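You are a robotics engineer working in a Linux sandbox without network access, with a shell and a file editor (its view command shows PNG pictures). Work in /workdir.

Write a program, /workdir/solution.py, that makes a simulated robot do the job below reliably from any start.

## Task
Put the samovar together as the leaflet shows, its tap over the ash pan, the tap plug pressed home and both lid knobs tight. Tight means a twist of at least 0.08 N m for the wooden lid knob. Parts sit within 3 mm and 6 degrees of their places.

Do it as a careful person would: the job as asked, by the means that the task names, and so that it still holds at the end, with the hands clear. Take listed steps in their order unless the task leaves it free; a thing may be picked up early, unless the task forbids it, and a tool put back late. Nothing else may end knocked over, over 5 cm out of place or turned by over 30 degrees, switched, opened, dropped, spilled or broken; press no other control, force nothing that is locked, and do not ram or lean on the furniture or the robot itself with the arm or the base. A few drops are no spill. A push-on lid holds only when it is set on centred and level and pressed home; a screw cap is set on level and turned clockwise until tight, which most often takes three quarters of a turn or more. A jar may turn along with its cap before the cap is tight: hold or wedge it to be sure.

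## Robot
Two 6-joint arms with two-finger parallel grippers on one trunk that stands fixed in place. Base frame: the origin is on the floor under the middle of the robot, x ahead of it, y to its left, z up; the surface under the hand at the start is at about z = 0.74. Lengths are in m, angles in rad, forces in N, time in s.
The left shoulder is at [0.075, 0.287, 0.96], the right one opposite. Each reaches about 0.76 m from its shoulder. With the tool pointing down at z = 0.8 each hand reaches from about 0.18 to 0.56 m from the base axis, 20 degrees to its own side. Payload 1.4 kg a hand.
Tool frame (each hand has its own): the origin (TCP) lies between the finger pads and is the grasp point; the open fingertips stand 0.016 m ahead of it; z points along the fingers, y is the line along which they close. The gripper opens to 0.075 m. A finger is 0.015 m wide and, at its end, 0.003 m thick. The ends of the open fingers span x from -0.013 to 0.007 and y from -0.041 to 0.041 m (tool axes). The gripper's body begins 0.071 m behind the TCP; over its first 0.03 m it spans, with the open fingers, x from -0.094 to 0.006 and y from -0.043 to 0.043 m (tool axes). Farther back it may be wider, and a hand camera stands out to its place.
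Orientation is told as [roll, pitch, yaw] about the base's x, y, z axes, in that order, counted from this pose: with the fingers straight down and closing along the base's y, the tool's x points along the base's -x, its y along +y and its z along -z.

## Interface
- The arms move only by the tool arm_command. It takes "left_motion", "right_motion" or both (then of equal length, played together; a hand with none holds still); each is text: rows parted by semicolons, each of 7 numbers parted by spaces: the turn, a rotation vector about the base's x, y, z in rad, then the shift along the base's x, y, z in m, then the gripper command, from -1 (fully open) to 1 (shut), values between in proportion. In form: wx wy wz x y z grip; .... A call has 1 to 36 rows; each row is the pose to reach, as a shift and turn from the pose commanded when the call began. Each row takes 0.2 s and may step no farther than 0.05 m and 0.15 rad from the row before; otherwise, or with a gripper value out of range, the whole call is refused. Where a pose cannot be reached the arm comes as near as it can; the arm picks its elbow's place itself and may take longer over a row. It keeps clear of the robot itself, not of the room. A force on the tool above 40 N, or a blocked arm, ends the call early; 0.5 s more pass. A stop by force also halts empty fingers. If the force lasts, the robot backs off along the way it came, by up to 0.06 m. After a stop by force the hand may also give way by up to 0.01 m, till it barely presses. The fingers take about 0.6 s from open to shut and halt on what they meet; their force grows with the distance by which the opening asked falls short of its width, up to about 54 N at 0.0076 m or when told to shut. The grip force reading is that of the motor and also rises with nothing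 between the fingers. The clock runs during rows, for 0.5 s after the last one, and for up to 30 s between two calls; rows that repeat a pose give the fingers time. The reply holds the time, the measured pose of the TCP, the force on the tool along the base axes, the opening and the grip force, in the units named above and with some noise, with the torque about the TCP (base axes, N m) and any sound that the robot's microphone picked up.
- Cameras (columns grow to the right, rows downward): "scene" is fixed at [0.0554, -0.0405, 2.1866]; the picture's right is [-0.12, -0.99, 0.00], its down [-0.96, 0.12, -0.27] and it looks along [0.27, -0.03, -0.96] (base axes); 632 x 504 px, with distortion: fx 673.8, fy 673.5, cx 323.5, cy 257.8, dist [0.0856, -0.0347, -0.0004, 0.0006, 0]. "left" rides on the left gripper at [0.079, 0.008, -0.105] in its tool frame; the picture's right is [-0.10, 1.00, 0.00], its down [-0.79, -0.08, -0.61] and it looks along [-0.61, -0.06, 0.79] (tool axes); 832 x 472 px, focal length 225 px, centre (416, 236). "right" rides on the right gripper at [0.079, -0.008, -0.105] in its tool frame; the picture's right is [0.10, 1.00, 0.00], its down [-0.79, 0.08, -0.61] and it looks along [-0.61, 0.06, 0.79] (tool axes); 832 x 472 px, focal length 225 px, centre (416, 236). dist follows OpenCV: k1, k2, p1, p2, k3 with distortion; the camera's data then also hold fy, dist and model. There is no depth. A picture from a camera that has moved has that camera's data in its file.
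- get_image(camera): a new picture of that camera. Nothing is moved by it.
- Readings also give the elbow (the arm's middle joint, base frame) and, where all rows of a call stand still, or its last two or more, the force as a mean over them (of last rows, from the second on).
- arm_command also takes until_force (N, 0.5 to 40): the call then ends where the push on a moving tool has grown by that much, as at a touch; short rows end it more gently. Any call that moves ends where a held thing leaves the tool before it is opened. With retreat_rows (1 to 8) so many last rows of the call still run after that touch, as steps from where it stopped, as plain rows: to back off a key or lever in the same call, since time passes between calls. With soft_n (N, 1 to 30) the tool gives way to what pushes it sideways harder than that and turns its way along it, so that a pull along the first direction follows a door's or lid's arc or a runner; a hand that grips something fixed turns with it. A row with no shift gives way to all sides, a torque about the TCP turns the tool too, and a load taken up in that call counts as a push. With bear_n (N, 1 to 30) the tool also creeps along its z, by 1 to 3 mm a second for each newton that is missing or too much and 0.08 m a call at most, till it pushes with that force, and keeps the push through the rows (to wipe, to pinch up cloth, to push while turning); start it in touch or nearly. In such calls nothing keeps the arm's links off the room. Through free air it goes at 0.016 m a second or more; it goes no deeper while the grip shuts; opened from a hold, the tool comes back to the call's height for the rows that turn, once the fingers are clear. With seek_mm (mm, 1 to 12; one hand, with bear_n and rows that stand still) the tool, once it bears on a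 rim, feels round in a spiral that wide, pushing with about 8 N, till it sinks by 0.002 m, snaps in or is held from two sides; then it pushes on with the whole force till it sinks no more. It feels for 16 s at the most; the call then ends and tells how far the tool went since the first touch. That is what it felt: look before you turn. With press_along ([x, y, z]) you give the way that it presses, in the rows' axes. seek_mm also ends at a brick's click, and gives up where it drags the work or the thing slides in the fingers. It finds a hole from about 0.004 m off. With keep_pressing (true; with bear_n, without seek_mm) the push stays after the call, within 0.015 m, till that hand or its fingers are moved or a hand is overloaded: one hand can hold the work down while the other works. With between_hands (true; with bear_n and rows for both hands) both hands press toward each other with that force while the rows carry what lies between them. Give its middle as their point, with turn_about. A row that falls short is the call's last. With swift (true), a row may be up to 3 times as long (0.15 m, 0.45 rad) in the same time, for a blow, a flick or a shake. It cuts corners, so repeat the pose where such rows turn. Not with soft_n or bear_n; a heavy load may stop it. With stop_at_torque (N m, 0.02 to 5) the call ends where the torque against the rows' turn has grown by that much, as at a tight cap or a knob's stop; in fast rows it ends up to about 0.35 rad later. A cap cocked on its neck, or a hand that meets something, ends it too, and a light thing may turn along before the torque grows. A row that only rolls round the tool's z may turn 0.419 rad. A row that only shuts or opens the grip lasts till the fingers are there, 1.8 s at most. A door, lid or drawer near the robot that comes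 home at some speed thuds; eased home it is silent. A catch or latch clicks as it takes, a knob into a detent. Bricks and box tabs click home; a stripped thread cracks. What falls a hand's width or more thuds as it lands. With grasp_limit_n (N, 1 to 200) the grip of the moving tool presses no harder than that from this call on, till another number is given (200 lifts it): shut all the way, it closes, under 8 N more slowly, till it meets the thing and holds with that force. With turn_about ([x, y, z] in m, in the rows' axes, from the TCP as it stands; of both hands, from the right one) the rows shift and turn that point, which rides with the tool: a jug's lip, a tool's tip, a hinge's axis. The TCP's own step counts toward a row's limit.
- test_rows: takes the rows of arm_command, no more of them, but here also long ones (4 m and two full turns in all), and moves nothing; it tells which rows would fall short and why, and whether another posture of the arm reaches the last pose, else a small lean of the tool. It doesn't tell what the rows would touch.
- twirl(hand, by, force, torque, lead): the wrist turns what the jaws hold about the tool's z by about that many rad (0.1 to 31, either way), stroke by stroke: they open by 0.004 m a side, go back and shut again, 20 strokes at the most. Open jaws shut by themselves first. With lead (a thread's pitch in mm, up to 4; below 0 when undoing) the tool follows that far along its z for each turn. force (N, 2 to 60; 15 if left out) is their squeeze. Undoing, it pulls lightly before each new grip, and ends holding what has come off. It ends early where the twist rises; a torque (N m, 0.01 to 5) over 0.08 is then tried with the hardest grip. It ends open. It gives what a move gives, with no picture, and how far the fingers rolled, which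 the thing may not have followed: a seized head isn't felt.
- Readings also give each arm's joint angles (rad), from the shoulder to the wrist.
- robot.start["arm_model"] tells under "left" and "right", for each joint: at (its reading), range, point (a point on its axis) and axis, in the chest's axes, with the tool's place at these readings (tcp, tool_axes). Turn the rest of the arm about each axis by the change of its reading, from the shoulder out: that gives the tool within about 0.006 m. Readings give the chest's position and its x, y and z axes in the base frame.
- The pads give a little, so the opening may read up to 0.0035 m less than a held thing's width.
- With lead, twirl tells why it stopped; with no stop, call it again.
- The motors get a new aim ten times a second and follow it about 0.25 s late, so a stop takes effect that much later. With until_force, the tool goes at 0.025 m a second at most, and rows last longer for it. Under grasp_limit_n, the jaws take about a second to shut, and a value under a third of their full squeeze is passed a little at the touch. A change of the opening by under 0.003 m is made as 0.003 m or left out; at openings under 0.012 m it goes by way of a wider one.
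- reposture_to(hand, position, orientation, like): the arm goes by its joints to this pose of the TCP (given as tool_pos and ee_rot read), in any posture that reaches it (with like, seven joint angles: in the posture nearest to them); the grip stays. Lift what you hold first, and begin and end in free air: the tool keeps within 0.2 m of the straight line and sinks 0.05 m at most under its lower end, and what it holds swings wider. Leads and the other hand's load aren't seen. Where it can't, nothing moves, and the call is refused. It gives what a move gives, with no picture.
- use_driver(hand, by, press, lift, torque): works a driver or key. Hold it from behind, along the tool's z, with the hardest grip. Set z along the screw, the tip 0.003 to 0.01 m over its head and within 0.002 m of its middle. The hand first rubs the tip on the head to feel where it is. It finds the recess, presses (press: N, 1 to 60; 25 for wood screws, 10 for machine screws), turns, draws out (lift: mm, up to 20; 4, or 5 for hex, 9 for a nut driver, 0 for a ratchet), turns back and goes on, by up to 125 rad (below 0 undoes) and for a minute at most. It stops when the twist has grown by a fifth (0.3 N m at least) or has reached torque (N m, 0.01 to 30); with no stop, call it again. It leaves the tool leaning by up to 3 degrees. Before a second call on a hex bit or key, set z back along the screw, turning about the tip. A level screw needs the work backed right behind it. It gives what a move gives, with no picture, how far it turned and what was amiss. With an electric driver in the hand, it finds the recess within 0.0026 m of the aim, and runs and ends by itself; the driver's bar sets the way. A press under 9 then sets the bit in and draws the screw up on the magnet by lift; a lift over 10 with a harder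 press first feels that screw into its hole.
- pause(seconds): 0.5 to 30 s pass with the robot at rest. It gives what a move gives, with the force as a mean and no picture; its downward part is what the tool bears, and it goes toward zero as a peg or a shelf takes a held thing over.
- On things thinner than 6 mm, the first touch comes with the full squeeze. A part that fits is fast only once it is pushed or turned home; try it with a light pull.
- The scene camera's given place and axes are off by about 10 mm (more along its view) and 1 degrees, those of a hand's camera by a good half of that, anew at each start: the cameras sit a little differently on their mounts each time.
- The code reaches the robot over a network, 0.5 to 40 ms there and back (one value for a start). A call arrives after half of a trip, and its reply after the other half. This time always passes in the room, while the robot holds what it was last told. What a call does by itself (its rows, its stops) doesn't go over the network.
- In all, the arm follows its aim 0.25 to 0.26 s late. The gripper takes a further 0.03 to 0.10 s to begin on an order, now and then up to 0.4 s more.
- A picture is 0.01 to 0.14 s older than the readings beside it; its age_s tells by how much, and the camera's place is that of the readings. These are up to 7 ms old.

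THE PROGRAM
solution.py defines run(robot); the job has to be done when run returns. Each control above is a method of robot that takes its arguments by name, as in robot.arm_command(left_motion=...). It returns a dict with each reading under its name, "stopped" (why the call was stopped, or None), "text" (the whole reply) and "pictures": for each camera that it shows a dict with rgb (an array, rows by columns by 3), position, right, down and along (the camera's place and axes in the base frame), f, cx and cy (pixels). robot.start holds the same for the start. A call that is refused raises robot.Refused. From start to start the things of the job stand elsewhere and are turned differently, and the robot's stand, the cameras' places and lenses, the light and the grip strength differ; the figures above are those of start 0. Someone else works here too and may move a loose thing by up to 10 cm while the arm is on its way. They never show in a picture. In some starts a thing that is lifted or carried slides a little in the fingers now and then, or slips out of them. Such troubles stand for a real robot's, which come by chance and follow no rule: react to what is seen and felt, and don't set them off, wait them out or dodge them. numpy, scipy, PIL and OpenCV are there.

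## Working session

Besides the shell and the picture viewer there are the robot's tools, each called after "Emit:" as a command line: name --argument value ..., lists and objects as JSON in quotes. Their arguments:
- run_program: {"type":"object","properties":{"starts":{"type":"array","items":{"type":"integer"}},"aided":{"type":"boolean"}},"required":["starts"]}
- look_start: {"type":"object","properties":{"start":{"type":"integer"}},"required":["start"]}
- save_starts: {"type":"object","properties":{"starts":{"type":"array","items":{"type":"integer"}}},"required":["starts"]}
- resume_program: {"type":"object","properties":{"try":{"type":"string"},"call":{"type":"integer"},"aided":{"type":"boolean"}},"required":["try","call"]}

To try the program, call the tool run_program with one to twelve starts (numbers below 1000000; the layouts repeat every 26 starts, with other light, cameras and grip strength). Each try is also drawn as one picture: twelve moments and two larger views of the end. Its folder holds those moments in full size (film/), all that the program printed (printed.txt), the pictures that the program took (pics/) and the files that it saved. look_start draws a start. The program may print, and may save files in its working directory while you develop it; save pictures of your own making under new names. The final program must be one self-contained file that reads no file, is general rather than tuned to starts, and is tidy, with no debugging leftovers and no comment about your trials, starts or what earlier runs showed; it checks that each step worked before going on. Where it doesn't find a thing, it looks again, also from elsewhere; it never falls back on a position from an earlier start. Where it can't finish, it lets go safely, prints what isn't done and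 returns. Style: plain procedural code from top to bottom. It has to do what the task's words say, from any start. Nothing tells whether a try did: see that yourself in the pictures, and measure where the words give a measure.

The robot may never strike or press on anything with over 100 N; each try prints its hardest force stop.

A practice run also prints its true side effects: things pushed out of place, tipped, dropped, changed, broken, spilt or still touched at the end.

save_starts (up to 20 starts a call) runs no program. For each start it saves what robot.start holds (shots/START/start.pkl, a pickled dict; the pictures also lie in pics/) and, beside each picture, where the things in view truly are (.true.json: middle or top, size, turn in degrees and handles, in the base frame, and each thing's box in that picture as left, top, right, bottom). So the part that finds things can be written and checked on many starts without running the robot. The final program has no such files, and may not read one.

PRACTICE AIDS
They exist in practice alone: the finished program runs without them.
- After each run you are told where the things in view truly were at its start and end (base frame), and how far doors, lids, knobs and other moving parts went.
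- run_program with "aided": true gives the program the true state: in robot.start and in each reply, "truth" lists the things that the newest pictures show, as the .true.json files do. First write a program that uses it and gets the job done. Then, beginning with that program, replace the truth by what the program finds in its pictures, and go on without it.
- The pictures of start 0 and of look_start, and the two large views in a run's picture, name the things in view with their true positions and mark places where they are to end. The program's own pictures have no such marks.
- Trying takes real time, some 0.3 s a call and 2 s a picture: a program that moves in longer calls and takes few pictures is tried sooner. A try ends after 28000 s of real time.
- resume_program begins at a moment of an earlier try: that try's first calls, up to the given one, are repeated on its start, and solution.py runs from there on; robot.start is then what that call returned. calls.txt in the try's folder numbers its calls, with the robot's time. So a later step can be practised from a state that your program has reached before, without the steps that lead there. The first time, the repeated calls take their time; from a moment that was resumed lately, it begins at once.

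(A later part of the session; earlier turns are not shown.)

```bash
cd /workdir; ls; ls dev runs; wc -l dev/*.py; cat dev/lib0.py
```

```text
dev
pics
runs
shots
solution.py
start0
dev:
ba0.py
ba1.py
ba2.py
bal.py
common.py
env.sh
ex1.py
ex2.py
ex3.py
ex4.py
exbase.py
g0.py
geo.py
j1.py
j2.py
j3.py
j4.py
k1.py
k2.py
kin0.py
lib0.py
par.json
shapes.py
v1.py
v2.py

runs:
003_start0
004_start0
004_start1
005_start1
005_start14
005_start3
005_start4
005_start5
005_start6
006_start4
006_start6
007_start4
008_start10
008_start17
008_start2
008_start21
   12 dev/ba0.py
   28 dev/ba1.py
   51 dev/ba2.py
   20 dev/bal.py
   32 dev/common.py
   56 dev/ex1.py
   47 dev/ex2.py
   67 dev/ex3.py
   63 dev/ex4.py
   37 dev/exbase.py
    7 dev/g0.py
  162 dev/geo.py
   13 dev/j1.py
   20 dev/j2.py
    8 dev/j3.py
    9 dev/j4.py
   19 dev/k1.py
   34 dev/k2.py
   12 dev/kin0.py
   46 dev/lib0.py
   64 dev/shapes.py
   12 dev/v1.py
   16 dev/v2.py
  835 total
import pickle, time
import numpy as np
import cv2
from scipy.spatial.transform import Rotation as Rot
np.set_printoptions(precision=4, suppress=True, linewidth=160)
SIDE = {"left": 1.0, "right": -1.0}
JP = np.array([[.06,0,.96],[.08,0,.96],[.08,0,1.224],[.325,0,1.284],[.399,0,1.284],[.399,0,1.284]])
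JA = np.array([[0,0,1.],[0,1,0],[0,1,0],[0,1,0],[0,0,-1],[1,0,0]])
Q0 = np.array([0,0,np.pi/2,0,np.pi/2,0])
LO = np.array([-2.58,-1.536,-1.536,-1.536,-1.536,-2.059]); HI = np.array([2.58,2.059,1.483,1.536,1.536,2.059])
DOWN = np.diag([-1.,1,-1])
def rot(v): return cv2.Rodrigues(np.asarray(v,float))[0]
def rvec(R): return Rot.from_matrix(R).as_rotvec()
def pose(R,p):
    T=np.eye(4);T[:3,:3]=R;T[:3,3]=p;return T
def inv(T): return pose(T[:3,:3].T,-T[:3,:3].T@T[:3,3])
def fk(h,q):
    T=pose(np.eye(3),[0,.3*SIDE[h],0])
    for p,a,v in zip(JP,JA,q):
        R=rot(a*v);T=T@pose(R,p-R@p)
    return T@pose([[0,0,1],[0,1,0],[-1,0,0]],[.5653,0,1.24])
def ik(h,T):
    z=T[:3,2];w=T[:3,3]-.1663*z-.044*T[:3,0]-[.06,.3*SIDE[h],.96]
    q1=np.arctan2(w[1],w[0]);zl=rot([0,0,-q1])@z
    pitch=np.arctan2(-zl[2],zl[0]);q5=-np.arcsin(zl[1])
    r=np.hypot(w[0],w[1])-.02-.074*np.cos(pitch);u=w[2]+.074*np.sin(pitch)
    a,b=.264,np.hypot(.245,.06);d=np.hypot(r,u)
    if d>a+b or d<.05: return None
    q2=np.arctan2(r,u)-np.arccos((a*a+d*d-b*b)/(2*a*d))
    q3=np.pi/2-np.arccos((a*a+b*b-d*d)/(2*a*b))+np.arctan2(.06,.245)
    q=np.array([q1,q2,q3,pitch-q2-q3,q5,0])
    M=fk(h,q)[:3,:3].T@T[:3,:3];q[5]=np.arctan2(M[1,0],M[0,0])
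    return q
def margin(q): return -1 if q is None else min((q-LO).min(),(HI-q).min(),q[2]+1.2)
def joints(r,h):
    q=np.array(r[h+"_joint angles"])[[0,1,3,4,5,6]]-Q0
    if h=="left": q[[0,4,5]]*=-1
    return q
def meas(r,h): return pose(Rot.from_euler("xyz",r[h+"_ee_rot"]).as_matrix()@DOWN,r[h+"_tool_pos"])
def tool_R(yaw,tilt): return rot([0,0,yaw])@rot([0,-tilt,0])@DOWN
def jac(h,q):
    T=pose(np.eye(3),[0,.3*SIDE[h],0]);tip=fk(h,q)[:3,3];J=[]
    for p,a,v in zip(JP,JA,q):
        A=T[:3,:3]@a;P=T[:3,:3]@p+T[:3,3];J.append([*np.cross(A,tip-P),*A])
        R=rot(a*v);T=T@pose(R,p-R@p)
    return np.array(J).T
```

```bash
cd /workdir; cat dev/geo.py; cat dev/shapes.py; cat dev/par.json
```

```text
from lib0 import *
from scipy.spatial import ConvexHull
from scipy.optimize import least_squares
FOCAL, CENTRE = 224.9, np.array([415.5, 235.5])

def unit(v):
    return v / np.maximum(np.linalg.norm(v, axis=-1, keepdims=True), 1e-12)

def stations(length):
    n = int(np.clip(length / 0.0013, 1, 28 + length / 0.005))
    return (np.arange(n) + 0.5) / n

PALETTE = {"table": (115, 145, 120), "mirror": (95, 115, 98), "steel": (185, 185, 182), "grey": (115, 113, 110), "iron": (80, 73, 71),
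           "black": (40, 38, 38), "brass": (150, 110, 35), "bronze": (85, 60, 15), "blue": (70, 115, 160), "navy": (25, 48, 72), "brown": (85, 58, 50), "wood": (170, 130, 98)}
TONE = {name: i for i, name in enumerate(PALETTE)}

def lathe(outline, at=(0, 0, 0), axis=(0, 0, 1)):
    rz, sharp, tones = [], [], []
    for word in outline.split():
        if word in TONE:
            tone = TONE[word]
        else:
            rz.append([float(v) / 1000 for v in word.rstrip("~").split(",")])
            sharp.append(not word.endswith("~"))
            tones.append(tone)
    at, up = np.array(at) / 1000, unit(np.array(axis, float))
    ex = unit(np.cross([0.31, 0.95, 0.02], up))
    def out(share):
        return np.outer(np.cos(2 * np.pi * share), ex) + np.outer(np.sin(2 * np.pi * share), np.cross(up, ex))
    run = np.diff(rz, axis=0)
    face = unit(run[:, ::-1] * [1, -1])
    edges, cones = [], []
    for i, (r, z) in enumerate(rz):
        if r > 0:
            o = out(stations(2 * np.pi * r))
            a, b = face[max(i - 1, 0)], face[min(i, len(face) - 1)]
            edges.append(np.c_[at + r * o + z * up, np.cross(up, o) * 2 * np.pi * r / len(o),
                               a[0] * o + a[1] * up, b[0] * o + b[1] * up, np.full(len(o), sharp[i])])
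    o, before, after = (out((np.arange(60) + d) / 60) for d in (0, -0.5, 0.5))
    for (r, z), (dr, dz), n, tone in zip(rz, run, face, tones[1:]):
        cones.append([*(at + z * up), *(up if dz >= 0 else -up), max(abs(dz), 2e-5), r, dr, tone])
        if abs(dz) > 0.0005:
            along = stations(np.hypot(dr, dz))
            for s in along:
                edges.append(np.c_[at + (r + s * dr) * o + (z + s * dz) * up, (dr * o + dz * up) / len(along),
                                   n[0] * before + n[1] * up, n[0] * after + n[1] * up, np.zeros(60)])
    return {"edges": np.vstack(edges), "cones": np.array(cones), "solids": []}

def rod(tone, a, b, r):
    return lathe(f"{tone} {r},0~ {r},{np.linalg.norm(np.subtract(b, a))}~", a, np.subtract(b, a))

def solid(top, side, corners):
    hull = ConvexHull(np.array(corners) / 1000)
    edges = []
    pairs = {tuple(sorted(np.delete(hull.simplices[i], k))): (i, j) for i, row in enumerate(hull.neighbors) for k, j in enumerate(row)}
    for ends, (i, j) in sorted(pairs.items()):
        n, m = hull.equations[[i, j], :3]
        if n @ m < 0.999:
            a, b = hull.points[list(ends)]
            along = stations(np.linalg.norm(b - a))
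            edges += [[*(a + s * (b - a)), *((b - a) / len(along)), *n, *m, n @ m < 0.5] for s in along]
    planes = np.unique(hull.equations.round(7), axis=0)
    return {"edges": np.array(edges), "cones": np.zeros((0, 10)), "solids": [np.c_[planes, np.where(planes[:, 2] > 0.5, TONE[top], TONE[side])]]}

def block(top, side, xs, ys, zs):
    return solid(top, side, [(x, y, z) for x in xs for y in ys for z in zs])

def join(*pieces):
    return {"edges": np.vstack([p["edges"] for p in pieces]), "cones": np.vstack([p["cones"] for p in pieces]), "solids": [s for p in pieces for s in p["solids"]]}

def cast(bodies, points):
    """For rays from the camera through the points: the share of the way at which a body is met, and its tone."""
    share, tone = np.full(len(points), np.inf), np.zeros(len(points), int)
    def meet(t, tones):
        nearer = t < share
        share[nearer], tone[nearer] = t[nearer], tones[nearer]
    with np.errstate(all="ignore"):
        for shape, T in bodies:
            eye, rays = inv(T)[:3, 3], points @ T[:3, :3]
            for planes in shape["solids"]:
                slope = rays @ planes[:, :3].T
                t = -(planes[:, :3] @ eye + planes[:, 3]) / slope
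                enter, leave = np.where(slope < 0, t, 0), np.where(slope > 0, t, np.inf).min(1)
                meet(np.where(enter.max(1) < leave, enter.max(1), np.inf), planes[enter.argmax(1), 4])
            c = shape["cones"]
            if len(c):
                e, up, height, r, k = eye - c[:, :3], c[:, 3:6], c[:, 6], c[:, 7], c[:, 8] / c[:, 6]
                ez, dz = (e * up).sum(1), rays @ up.T
                a = (rays * rays).sum(1)[:, None] - (1 + k * k) * dz * dz
                b = rays @ e.T - (ez + k * (r + k * ez)) * dz
                root = np.sqrt(b * b - a * ((e * e).sum(1) - ez * ez - (r + k * ez) ** 2))
                t = np.array([-b - root, -b + root]) / a
                z = ez + t * dz
                t = np.where((t > 0) & (z >= 0) & (z <= height), t, np.inf).min(0)
                meet(t.min(1), c[t.argmin(1), 9])
    return share, tone

def apply(T, p):
    return p @ T[:3, :3].T + T[:3, 3]

def project(p):
    return p[..., :2] / np.maximum(p[..., 2:], 1e-3) * FOCAL + CENTRE

def inside(uv, border=3):
    return (np.abs(uv - CENTRE) < CENTRE - border).all(-1)

def rays(uv):
    return np.concatenate([(uv - CENTRE) / FOCAL, np.ones_like(uv[..., :1])], -1)

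def opponent(rgb):
    return np.log(np.float32(rgb) + 30) @ np.float32([[.333, .333, .333], [1.5, -1.5, 0], [.4, .4, -.8]]).T
TINT = opponent(list(PALETTE.values()))

def visible_edges(shape, T, others=(), mask=None, contrast=False):
    e = shape["edges"]
    sight = e[:, :3] - inv(T)[:3, 3]
    a, b = (sight * e[:, 6:9]).sum(1) < 0, (sight * e[:, 9:12]).sum(1) < 0
    i = np.flatnonzero(np.where(e[:, 12] > 0, a | b, a != b))
    p = apply(T, e[i, :3] + 0.0004 * unit(e[i, 6:9] + e[i, 9:12]))
    ok = inside(project(p)); i, p = i[ok], p[ok]
    if mask is not None:
        uv = project(p).round().astype(int); ok = mask[uv[:, 1], uv[:, 0]] == 0; i, p = i[ok], p[ok]
    bodies = [(shape, T), *others]
    i = i[cast(bodies, p)[0] > 1]
    if not contrast: return i
    _, uv, n, _ = edge_pixels(e[i], T)
    tint = TINT[cast(bodies, rays(np.r_[uv + .8 * n, uv - .8 * n]))[1]]
    return i, tint[:len(i)] - tint[len(i):]

def edge_pixels(e, T):
    p = apply(T, e[:, :3]); uv = project(p)
    step = project(apply(T, e[:, :3] + e[:, 3:6])) - uv
    return p, uv, unit(step[:, ::-1] * [1, -1]), np.linalg.norm(step, axis=1)

def gradients(rgb, blur=0.7):
    img = cv2.GaussianBlur(np.float32(rgb), (0, 0), blur)
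    soft = cv2.GaussianBlur(img, (0, 0), 3) + 30
    mix = np.float32([[.333, .333, .333], [1.5, -1.5, 0], [.4, .4, -.8]])
    return [cv2.transform(cv2.Sobel(img, -1, 1 - k, k, scale=1 / 8) / soft, mix) for k in (0, 1)]

def sample(img, uv):
    return cv2.remap(img, uv.astype(np.float32), None, cv2.INTER_LINEAR)

def strength(grad, at, normal, contrast):
    g = sample(grad[0], at) * np.float32(normal[:, 0, None, None]) + sample(grad[1], at) * np.float32(normal[:, 1, None, None])
    size = np.sqrt((g * g).sum(2)) + 1e-6
    return size, 1 / (1 + np.exp(-8 * (g @ np.float32(contrast[:, :, None]))[..., 0] / size))

def edge_peaks(grad, uv, normal, contrast, reach):
    s = np.arange(-reach - 1, reach + 2.0)
    g, agrees = strength(grad, uv[:, None] + s[:, None] * normal[:, None], normal, contrast)
    a, b, c = g[:, :-2], g[:, 1:-1], g[:, 2:]
    where = s[1:-1] + np.clip(0.5 * (c - a) / np.maximum(2 * b - a - c, 1e-9), -.5, .5)
    return where, ((b > a) & (b >= c)) * agrees[:, 1:-1] * np.clip(b - .01, 0, None) / (b + .04)

def pixel_jacobian(p, normal):
    """Pixels along the normal for a shift and turn (camera frame) of the points."""
    g = FOCAL / p[:, 2:] * np.c_[normal, -(normal * p[:, :2]).sum(1) / p[:, 2]]
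    return np.c_[g, np.cross(p, g)]

def twist(x):
    return pose(rot(x[3:]), x[:3])
from geo import *
import geo, json, os
PAR = json.load(open('/workdir/dev/par.json')) if os.path.exists('/workdir/dev/par.json') else {}
USED = {}
def build(name):
    def v(k, d):
        USED.setdefault(name, {})[name + '.' + k] = 1
        return PAR.setdefault(name + '.' + k, float(d))
    if name == 'firebox':
        w, t, ro, ri, top, sw = v('w', 60), v('top', 44), v('ro', 34), v('ri', 30.5), v('h', 56), v('sw', 33)
        return join(block('iron', 'iron', (-w, w), (-w, w), (v('bot', 10), t)), lathe(f"iron {ro},{t} {ro},{top} steel {ri},{top} iron {ri},{t+.1} {v('hole', 21)},{t+.1} black 0,{t+.1}"),
                    block('black', 'black', (-sw, sw), (-w - .1, -w + 5), (v('s0', 14), v('s1', 38))))
    if name == 'pan':
        w, b, f, h, k, z0 = v('w', 30.5), v('back', 60.5), v('front', -37), v('h', 20), v('wall', 2), v('z0', 0)
        pw, hw, p0 = v('pw', 36), v('hw', 8), v('p0', -41)
        return join(block('steel', 'grey', (-w+1, w-1), (f+1, b-1), (1, 2)), block('steel', 'grey', (-w, -w + k), (f, b), (z0, h)), block('steel', 'grey', (w - k, w), (f, b), (z0, h)),
                    block('steel', 'grey', (-w, w), (b - k, b), (z0, h)), block('steel', 'grey', (-w, w), (f, f + k), (z0, h)), block('steel', 'grey', (-pw, pw), (p0, v('p1', -38.5)), (0, v('ph', 24))),
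                    block('brown', 'brown', (-hw, hw), (v('h0', -61), p0), (v('hz0', 7), v('hz1', 19))))
    if name == 'grate':
        r, t, p, h = v('r', 28.5), v('t', 5), v('peg', 5.5), v('h', 21)
        return lathe(f"black {r},0 {r},{t} iron {p},{t} black {p},{h} iron 0,{h}")
    if name == 'boiler':
        r, ri, h, c, ci, top = v('r', 68), v('ri', 64.5), v('rim', 136), v('c', 22), v('ci', 18), v('top', 172)
        hx, hz, hy, hl, ty, tz, tr, ti, sk = v('hx', 95), v('hz', 113), v('hy', 24), v('hl', 15), v('ty', -93.6), v('tz', 68), v('tr', 11), v('ti', 6.3), v('sk', 40)
        return join(lathe(f"bronze {sk},0 {sk},{v('skz', 25)} brass {r},{v('z2', 53)} {r},{h} {ri},{h} bronze {ri},54~ 38,28~ {c},28~"),
                    lathe(f"grey {c},28~ {c},{top} steel {ci},{top} black {ci},60~ 0,60"),
                    lathe(f"bronze 0,{v('tz0', 45)} {tr},{v('tz0', 45)} {tr},{tz} brass {ti},{tz} bronze {ti},50~ 0,50", (0, ty, 0)),
                    rod('brass', (0, -68, v('pz', 56)), (0, ty + 11, v('pz', 56)), 5), rod('brass', (0, ty - 11, v('pz', 56)), (0, -117, v('nz', 55)), 4), rod('brass', (0, v('ny', -119), 52), (0, v('ny2', -121), 42), 4),
                    *[rod('brown', (s * hx, -hl, hz), (s * hx, hl, hz), v('hr', 6)) for s in (-1, 1)],
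                    *[rod('brass', (s * 64, y, v('hz0', 108)), (s * (hx - 3), y, hz), 2.7) for s in (-1, 1) for y in (-hy, hy)])
    if name == 'lid':
        r, c, ci, h, sx, sr, sh = v('r', 70), v('c', 27.5), v('ci', 23.5), v('h', 22), v('sx', 53), v('sr', 2.5), v('sh', 18)
        return join(lathe(f"brass 62,0~ 62,6~ {r},{v('z0', 6)} {r},{v('z1', 9)}~ {c},{v('z2', 10)} {c},{h} {ci},{h} bronze {ci},{v('z3', 6.5)}"),
                    *[lathe(f"steel {sr},10 {sr},{sh}~ 0,{sh}", (s * sx, 0, 0)) for s in (-1, 1)])
    if name == 'crown':
        r, b, h, ri, l, hole = v('r', 30.5), v('b', 27), v('h', 38), v('ri', 27.5), v('ledge', 28), v('hole', 18.6)
        return lathe(f"mirror {b},0 {b},22~ {r},{v('z2', 24)} {r},{h} steel {ri},{h} grey {ri},{l}~ steel {hole},{l} mirror {hole},25~")
    if name == 'teapot':
        n, ni, h, ft = v('n', 27), v('ni', 23.5), v('h', 77), v('foot', 25)
        hx, z0, z1, hr = v('hx', -72), v('hz0', 29), v('hz1', 60), v('hr', 4)
        return join(lathe(f"navy {ft},0 {ft},8~ blue {v('r0', 33)},13~ {v('r1', 41)},20~ {v('r2', 44)},27~ {v('r3', 45)},35~ {v('r4', 44)},43~ {v('r5', 42)},50~ {v('r6', 37)},57~ {n},{v('nz', 66)} {n},{h} {ni},{h} navy {ni},{v('nz2', 66)} black 40,40~ 0,8"),
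                    rod('black', (-38, 0, v('hz2', 58)), (hx + 8, 0, z1), hr), rod('black', (hx, 0, z1 - 7), (v('hx2', -71), 0, z0 + 7), hr), rod('black', (-44, 0, v('hz3', 27)), (hx + 10, 0, z0), hr),
                    rod('blue', (44, 0, v('s0', 31)), (55, 0, v('s1', 38)), v('sr0', 6)), rod('blue', (v('s2', 59), 0, 42), (v('s3', 64), 0, 57), v('sr1', 5)), rod('blue', (68, 0, v('s4', 63)), (76, 0, v('s5', 68)), v('sr2', 3.5)))
    if name == 'strainer':
        r, h, ri = v('r', 27.3), v('h', 33), v('ri', 19.5)
        return lathe(f"mirror {v('b', 21.5)},0 {v('b', 21.5)},30~ {r},{v('z1', 30)} {r},{h} steel {ri},{h} grey {ri},2~ 0,2")
    if name == 'cap':
        r, k, h, z = v('r', 27), v('k', 6.5), v('h', 29), v('z2', 15.5)
        return lathe(f"navy 17,0 17,6~ blue {r},{v('z0', 6.5)} {r},{v('z1', 9)}~ {k},{z} black {k},{h-1.2} iron {k-1.2},{h}~ 0,{h}")
    if name == 'plug':
        r, w, t, z, h, sh = v('r', 5.5), v('w', 13.3), v('t', 3), v('zm', 38), v('h', 50), v('sh', 24.5)
        return join(lathe(f"brass 0,0 {r},0 {r},{sh} 0,{sh}"), solid('brass', 'brass', [(s * x, y, u) for s in (-1, 1) for y in (-t, t) for x, u in ((v('xb', 5), 26), (w, z - 1.5), (w, z + 1.5), (v('xt', 2), h))]))
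    if name == 'knob':
        r, n, h = v('r', 12), v('n', 9), v('h', 22)
        return lathe(f"brown 0,0 {n},0 {n},{v('z0', 5)}~ {r},{v('z1', 13)}~ {r},{v('z2', 19)} {v('rt', 9.3)},{h}~ 0,{h}")
    if name == 'block':
        r, h, ri = v('r', 22), v('h', 16), v('ri', 6.4)
        return lathe(f"wood {r},0 {r},{h} {ri},{h} black {ri},4~")
NAMES = {'samovar firebox': 'firebox', 'ash pan': 'pan', 'fire grate': 'grate', 'brass boiler': 'boiler', 'boiler lid': 'lid', 'teapot crown': 'crown', 'enamel teapot': 'teapot', 'tea strainer': 'strainer', 'enamel teapot lid': 'cap', 'tap plug': 'plug', 'wooden lid knob': 'knob', 'key block': 'block'}
SHAPES = {n: build(n) for n in NAMES.values()}
OFFS = {'boiler': [0, .026, 0], 'teapot': [.0007, 0, 0]}
def true_pose(t):
    R = rot([0, 0, np.radians(t['yaw'])]); n = NAMES[t['name']]
    return pose(R, np.array([*t['centre'][:2], t['foot_top_z'][0]]) + R @ OFFS.get(n, [0, 0, 0]))
{"firebox.w": 59.822154354589166, "firebox.top": 43.9919668157372, "firebox.ro": 34.15413325646531, "firebox.ri": 30.250610315575038, "firebox.h": 55.99999970704707, "firebox.sw": 32.92740283690299, "firebox.bot": 10.77342992849777, "firebox.hole": 20.62582611826117, "firebox.s0": 15.174222608742298, "firebox.s1": 38.47546518975027, "pan.w": 30.707665873259916, "pan.back": 60.809223171281936, "pan.front": -36.54011976506047, "pan.h": 19.60916589961063, "pan.wall": 2.4081577659483995, "pan.z0": 1.2896652849113317, "pan.pw": 35.57395537016322, "pan.hw": 8.514162304588087, "pan.p0": -40.0746772916879, "pan.p1": -37.24004376010071, "pan.ph": 23.999999914907278, "pan.h0": -60.24215607143108, "pan.hz0": 7.529379967013086, "pan.hz1": 19.163787275374006, "grate.r": 27.998231422411102, "grate.t": 4.994802211272718, "grate.peg": 5.780272812846982, "grate.h": 20.999999937027763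, "boiler.r": 67.98496999795498, "boiler.ri": 64.46108635022334, "boiler.rim": 134.70060528777313, "boiler.c": 22.06512238536322, "boiler.ci": 17.41227674453204, "boiler.top": 172.00000003526605, "boiler.hx": 94.81302173375143, "boiler.hz": 112.26736131469265, "boiler.hy": 24.80819395683245, "boiler.hl": 14.999999999999995, "boiler.ty": -93.81941730095423, "boiler.tz": 67.41376847453255, "boiler.tr": 10.832012530187866, "boiler.ti": 5.935020452718959, "boiler.sk": 39.995864008611434, "boiler.skz": 22.396015465370247, "boiler.z2": 51.27301848082084, "boiler.tz0": 44.789137923861716, "boiler.pz": 58.538206155436725, "boiler.nz": 52.250585624382744, "boiler.ny": -116.02385383160029, "boiler.ny2": -117.31615456943886, "boiler.hr": 6.230796973776039, "boiler.hz0": 108.19656469888503, "lid.r": 69.05100684741953, "lid.c": 26.885037922412145, "lid.ci": 22.831341774908726, "lid.h": 21.999999886710658, "lid.sx": 55.94624243869539, "lid.sr": 2.2487104020609556, "lid.sh": 16.170300141011516, "lid.z0": 9.010388675525325, "lid.z1": 9.926314693103986, "lid.z2": 10.675119332029363, "lid.z3": 8.044466253958515, "crown.r": 29.983911485369045, "crown.b": 25.432104064204655, "crown.h": 37.99999984192168, "crown.ri": 26.848307706428113, "crown.ledge": 28.065849847994077, "crown.hole": 18.657187075768928, "crown.z2": 24.367792863853495, "teapot.n": 26.810970721260905, "teapot.ni": 23.566490046223645, "teapot.h": 77.00000019072452, "teapot.foot": 23.93860206657761, "teapot.hx": -71.51957301566425, "teapot.hz0": 29.029733393935075, "teapot.hz1": 60.61238521219324, "teapot.hr": 4.0620815993639265, "teapot.r0": 31.309195660488353, "teapot.r1": 40.48029990001185, "teapot.r2": 44.551187863015954, "teapot.r3": 44.36029719904632, "teapot.r4": 44.066385074382566, "teapot.r5": 42.34278286866091, "teapot.r6":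 37.60018299295685, "teapot.nz": 65.6241157259927, "teapot.nz2": 65.0336091595176, "teapot.hz2": 57.912294634485825, "teapot.hx2": -72.00509472070121, "teapot.hz3": 27.870181386743734, "teapot.s0": 31.670433318217377, "teapot.s1": 38.2628768254008, "teapot.sr0": 6.844156935887457, "teapot.s2": 59.990759134569934, "teapot.s3": 63.04777444788149, "teapot.sr1": 5.130720579164242, "teapot.s4": 63.337921068892236, "teapot.s5": 68.04087249649035, "teapot.sr2": 3.969270041766582, "strainer.r": 27.62171399877877, "strainer.h": 33.000000026369634, "strainer.ri": 19.5450802272118, "strainer.b": 21.540344562940298, "strainer.z1": 32.75037500508236, "cap.r": 26.580141868050884, "cap.k": 6.663889435636836, "cap.h": 28.99999984262601, "cap.z2": 15.975444318978893, "cap.z0": 6.5, "cap.z1": 9.747403045400949, "plug.r": 5.33747608968242, "plug.w": 13.002040698156241, "plug.t": 2.745581356093032, "plug.zm": 37.81341622669707, "plug.h": 49.99999999371843, "plug.sh": 23.744201985814254, "plug.xb": 5.862326549974033, "plug.xt": 1.772200491609192, "knob.r": 11.897612001953876, "knob.n": 8.478506513308238, "knob.h": 21.99999999795883, "knob.z0": 0.04035399502249837, "knob.z1": 13.304264793512077, "knob.z2": 19.03073523216409, "knob.rt": 9.204656314309341, "block.r": 21.939077225164663, "block.h": 16.000000039800067, "block.ri": 6.212462297536976}
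```

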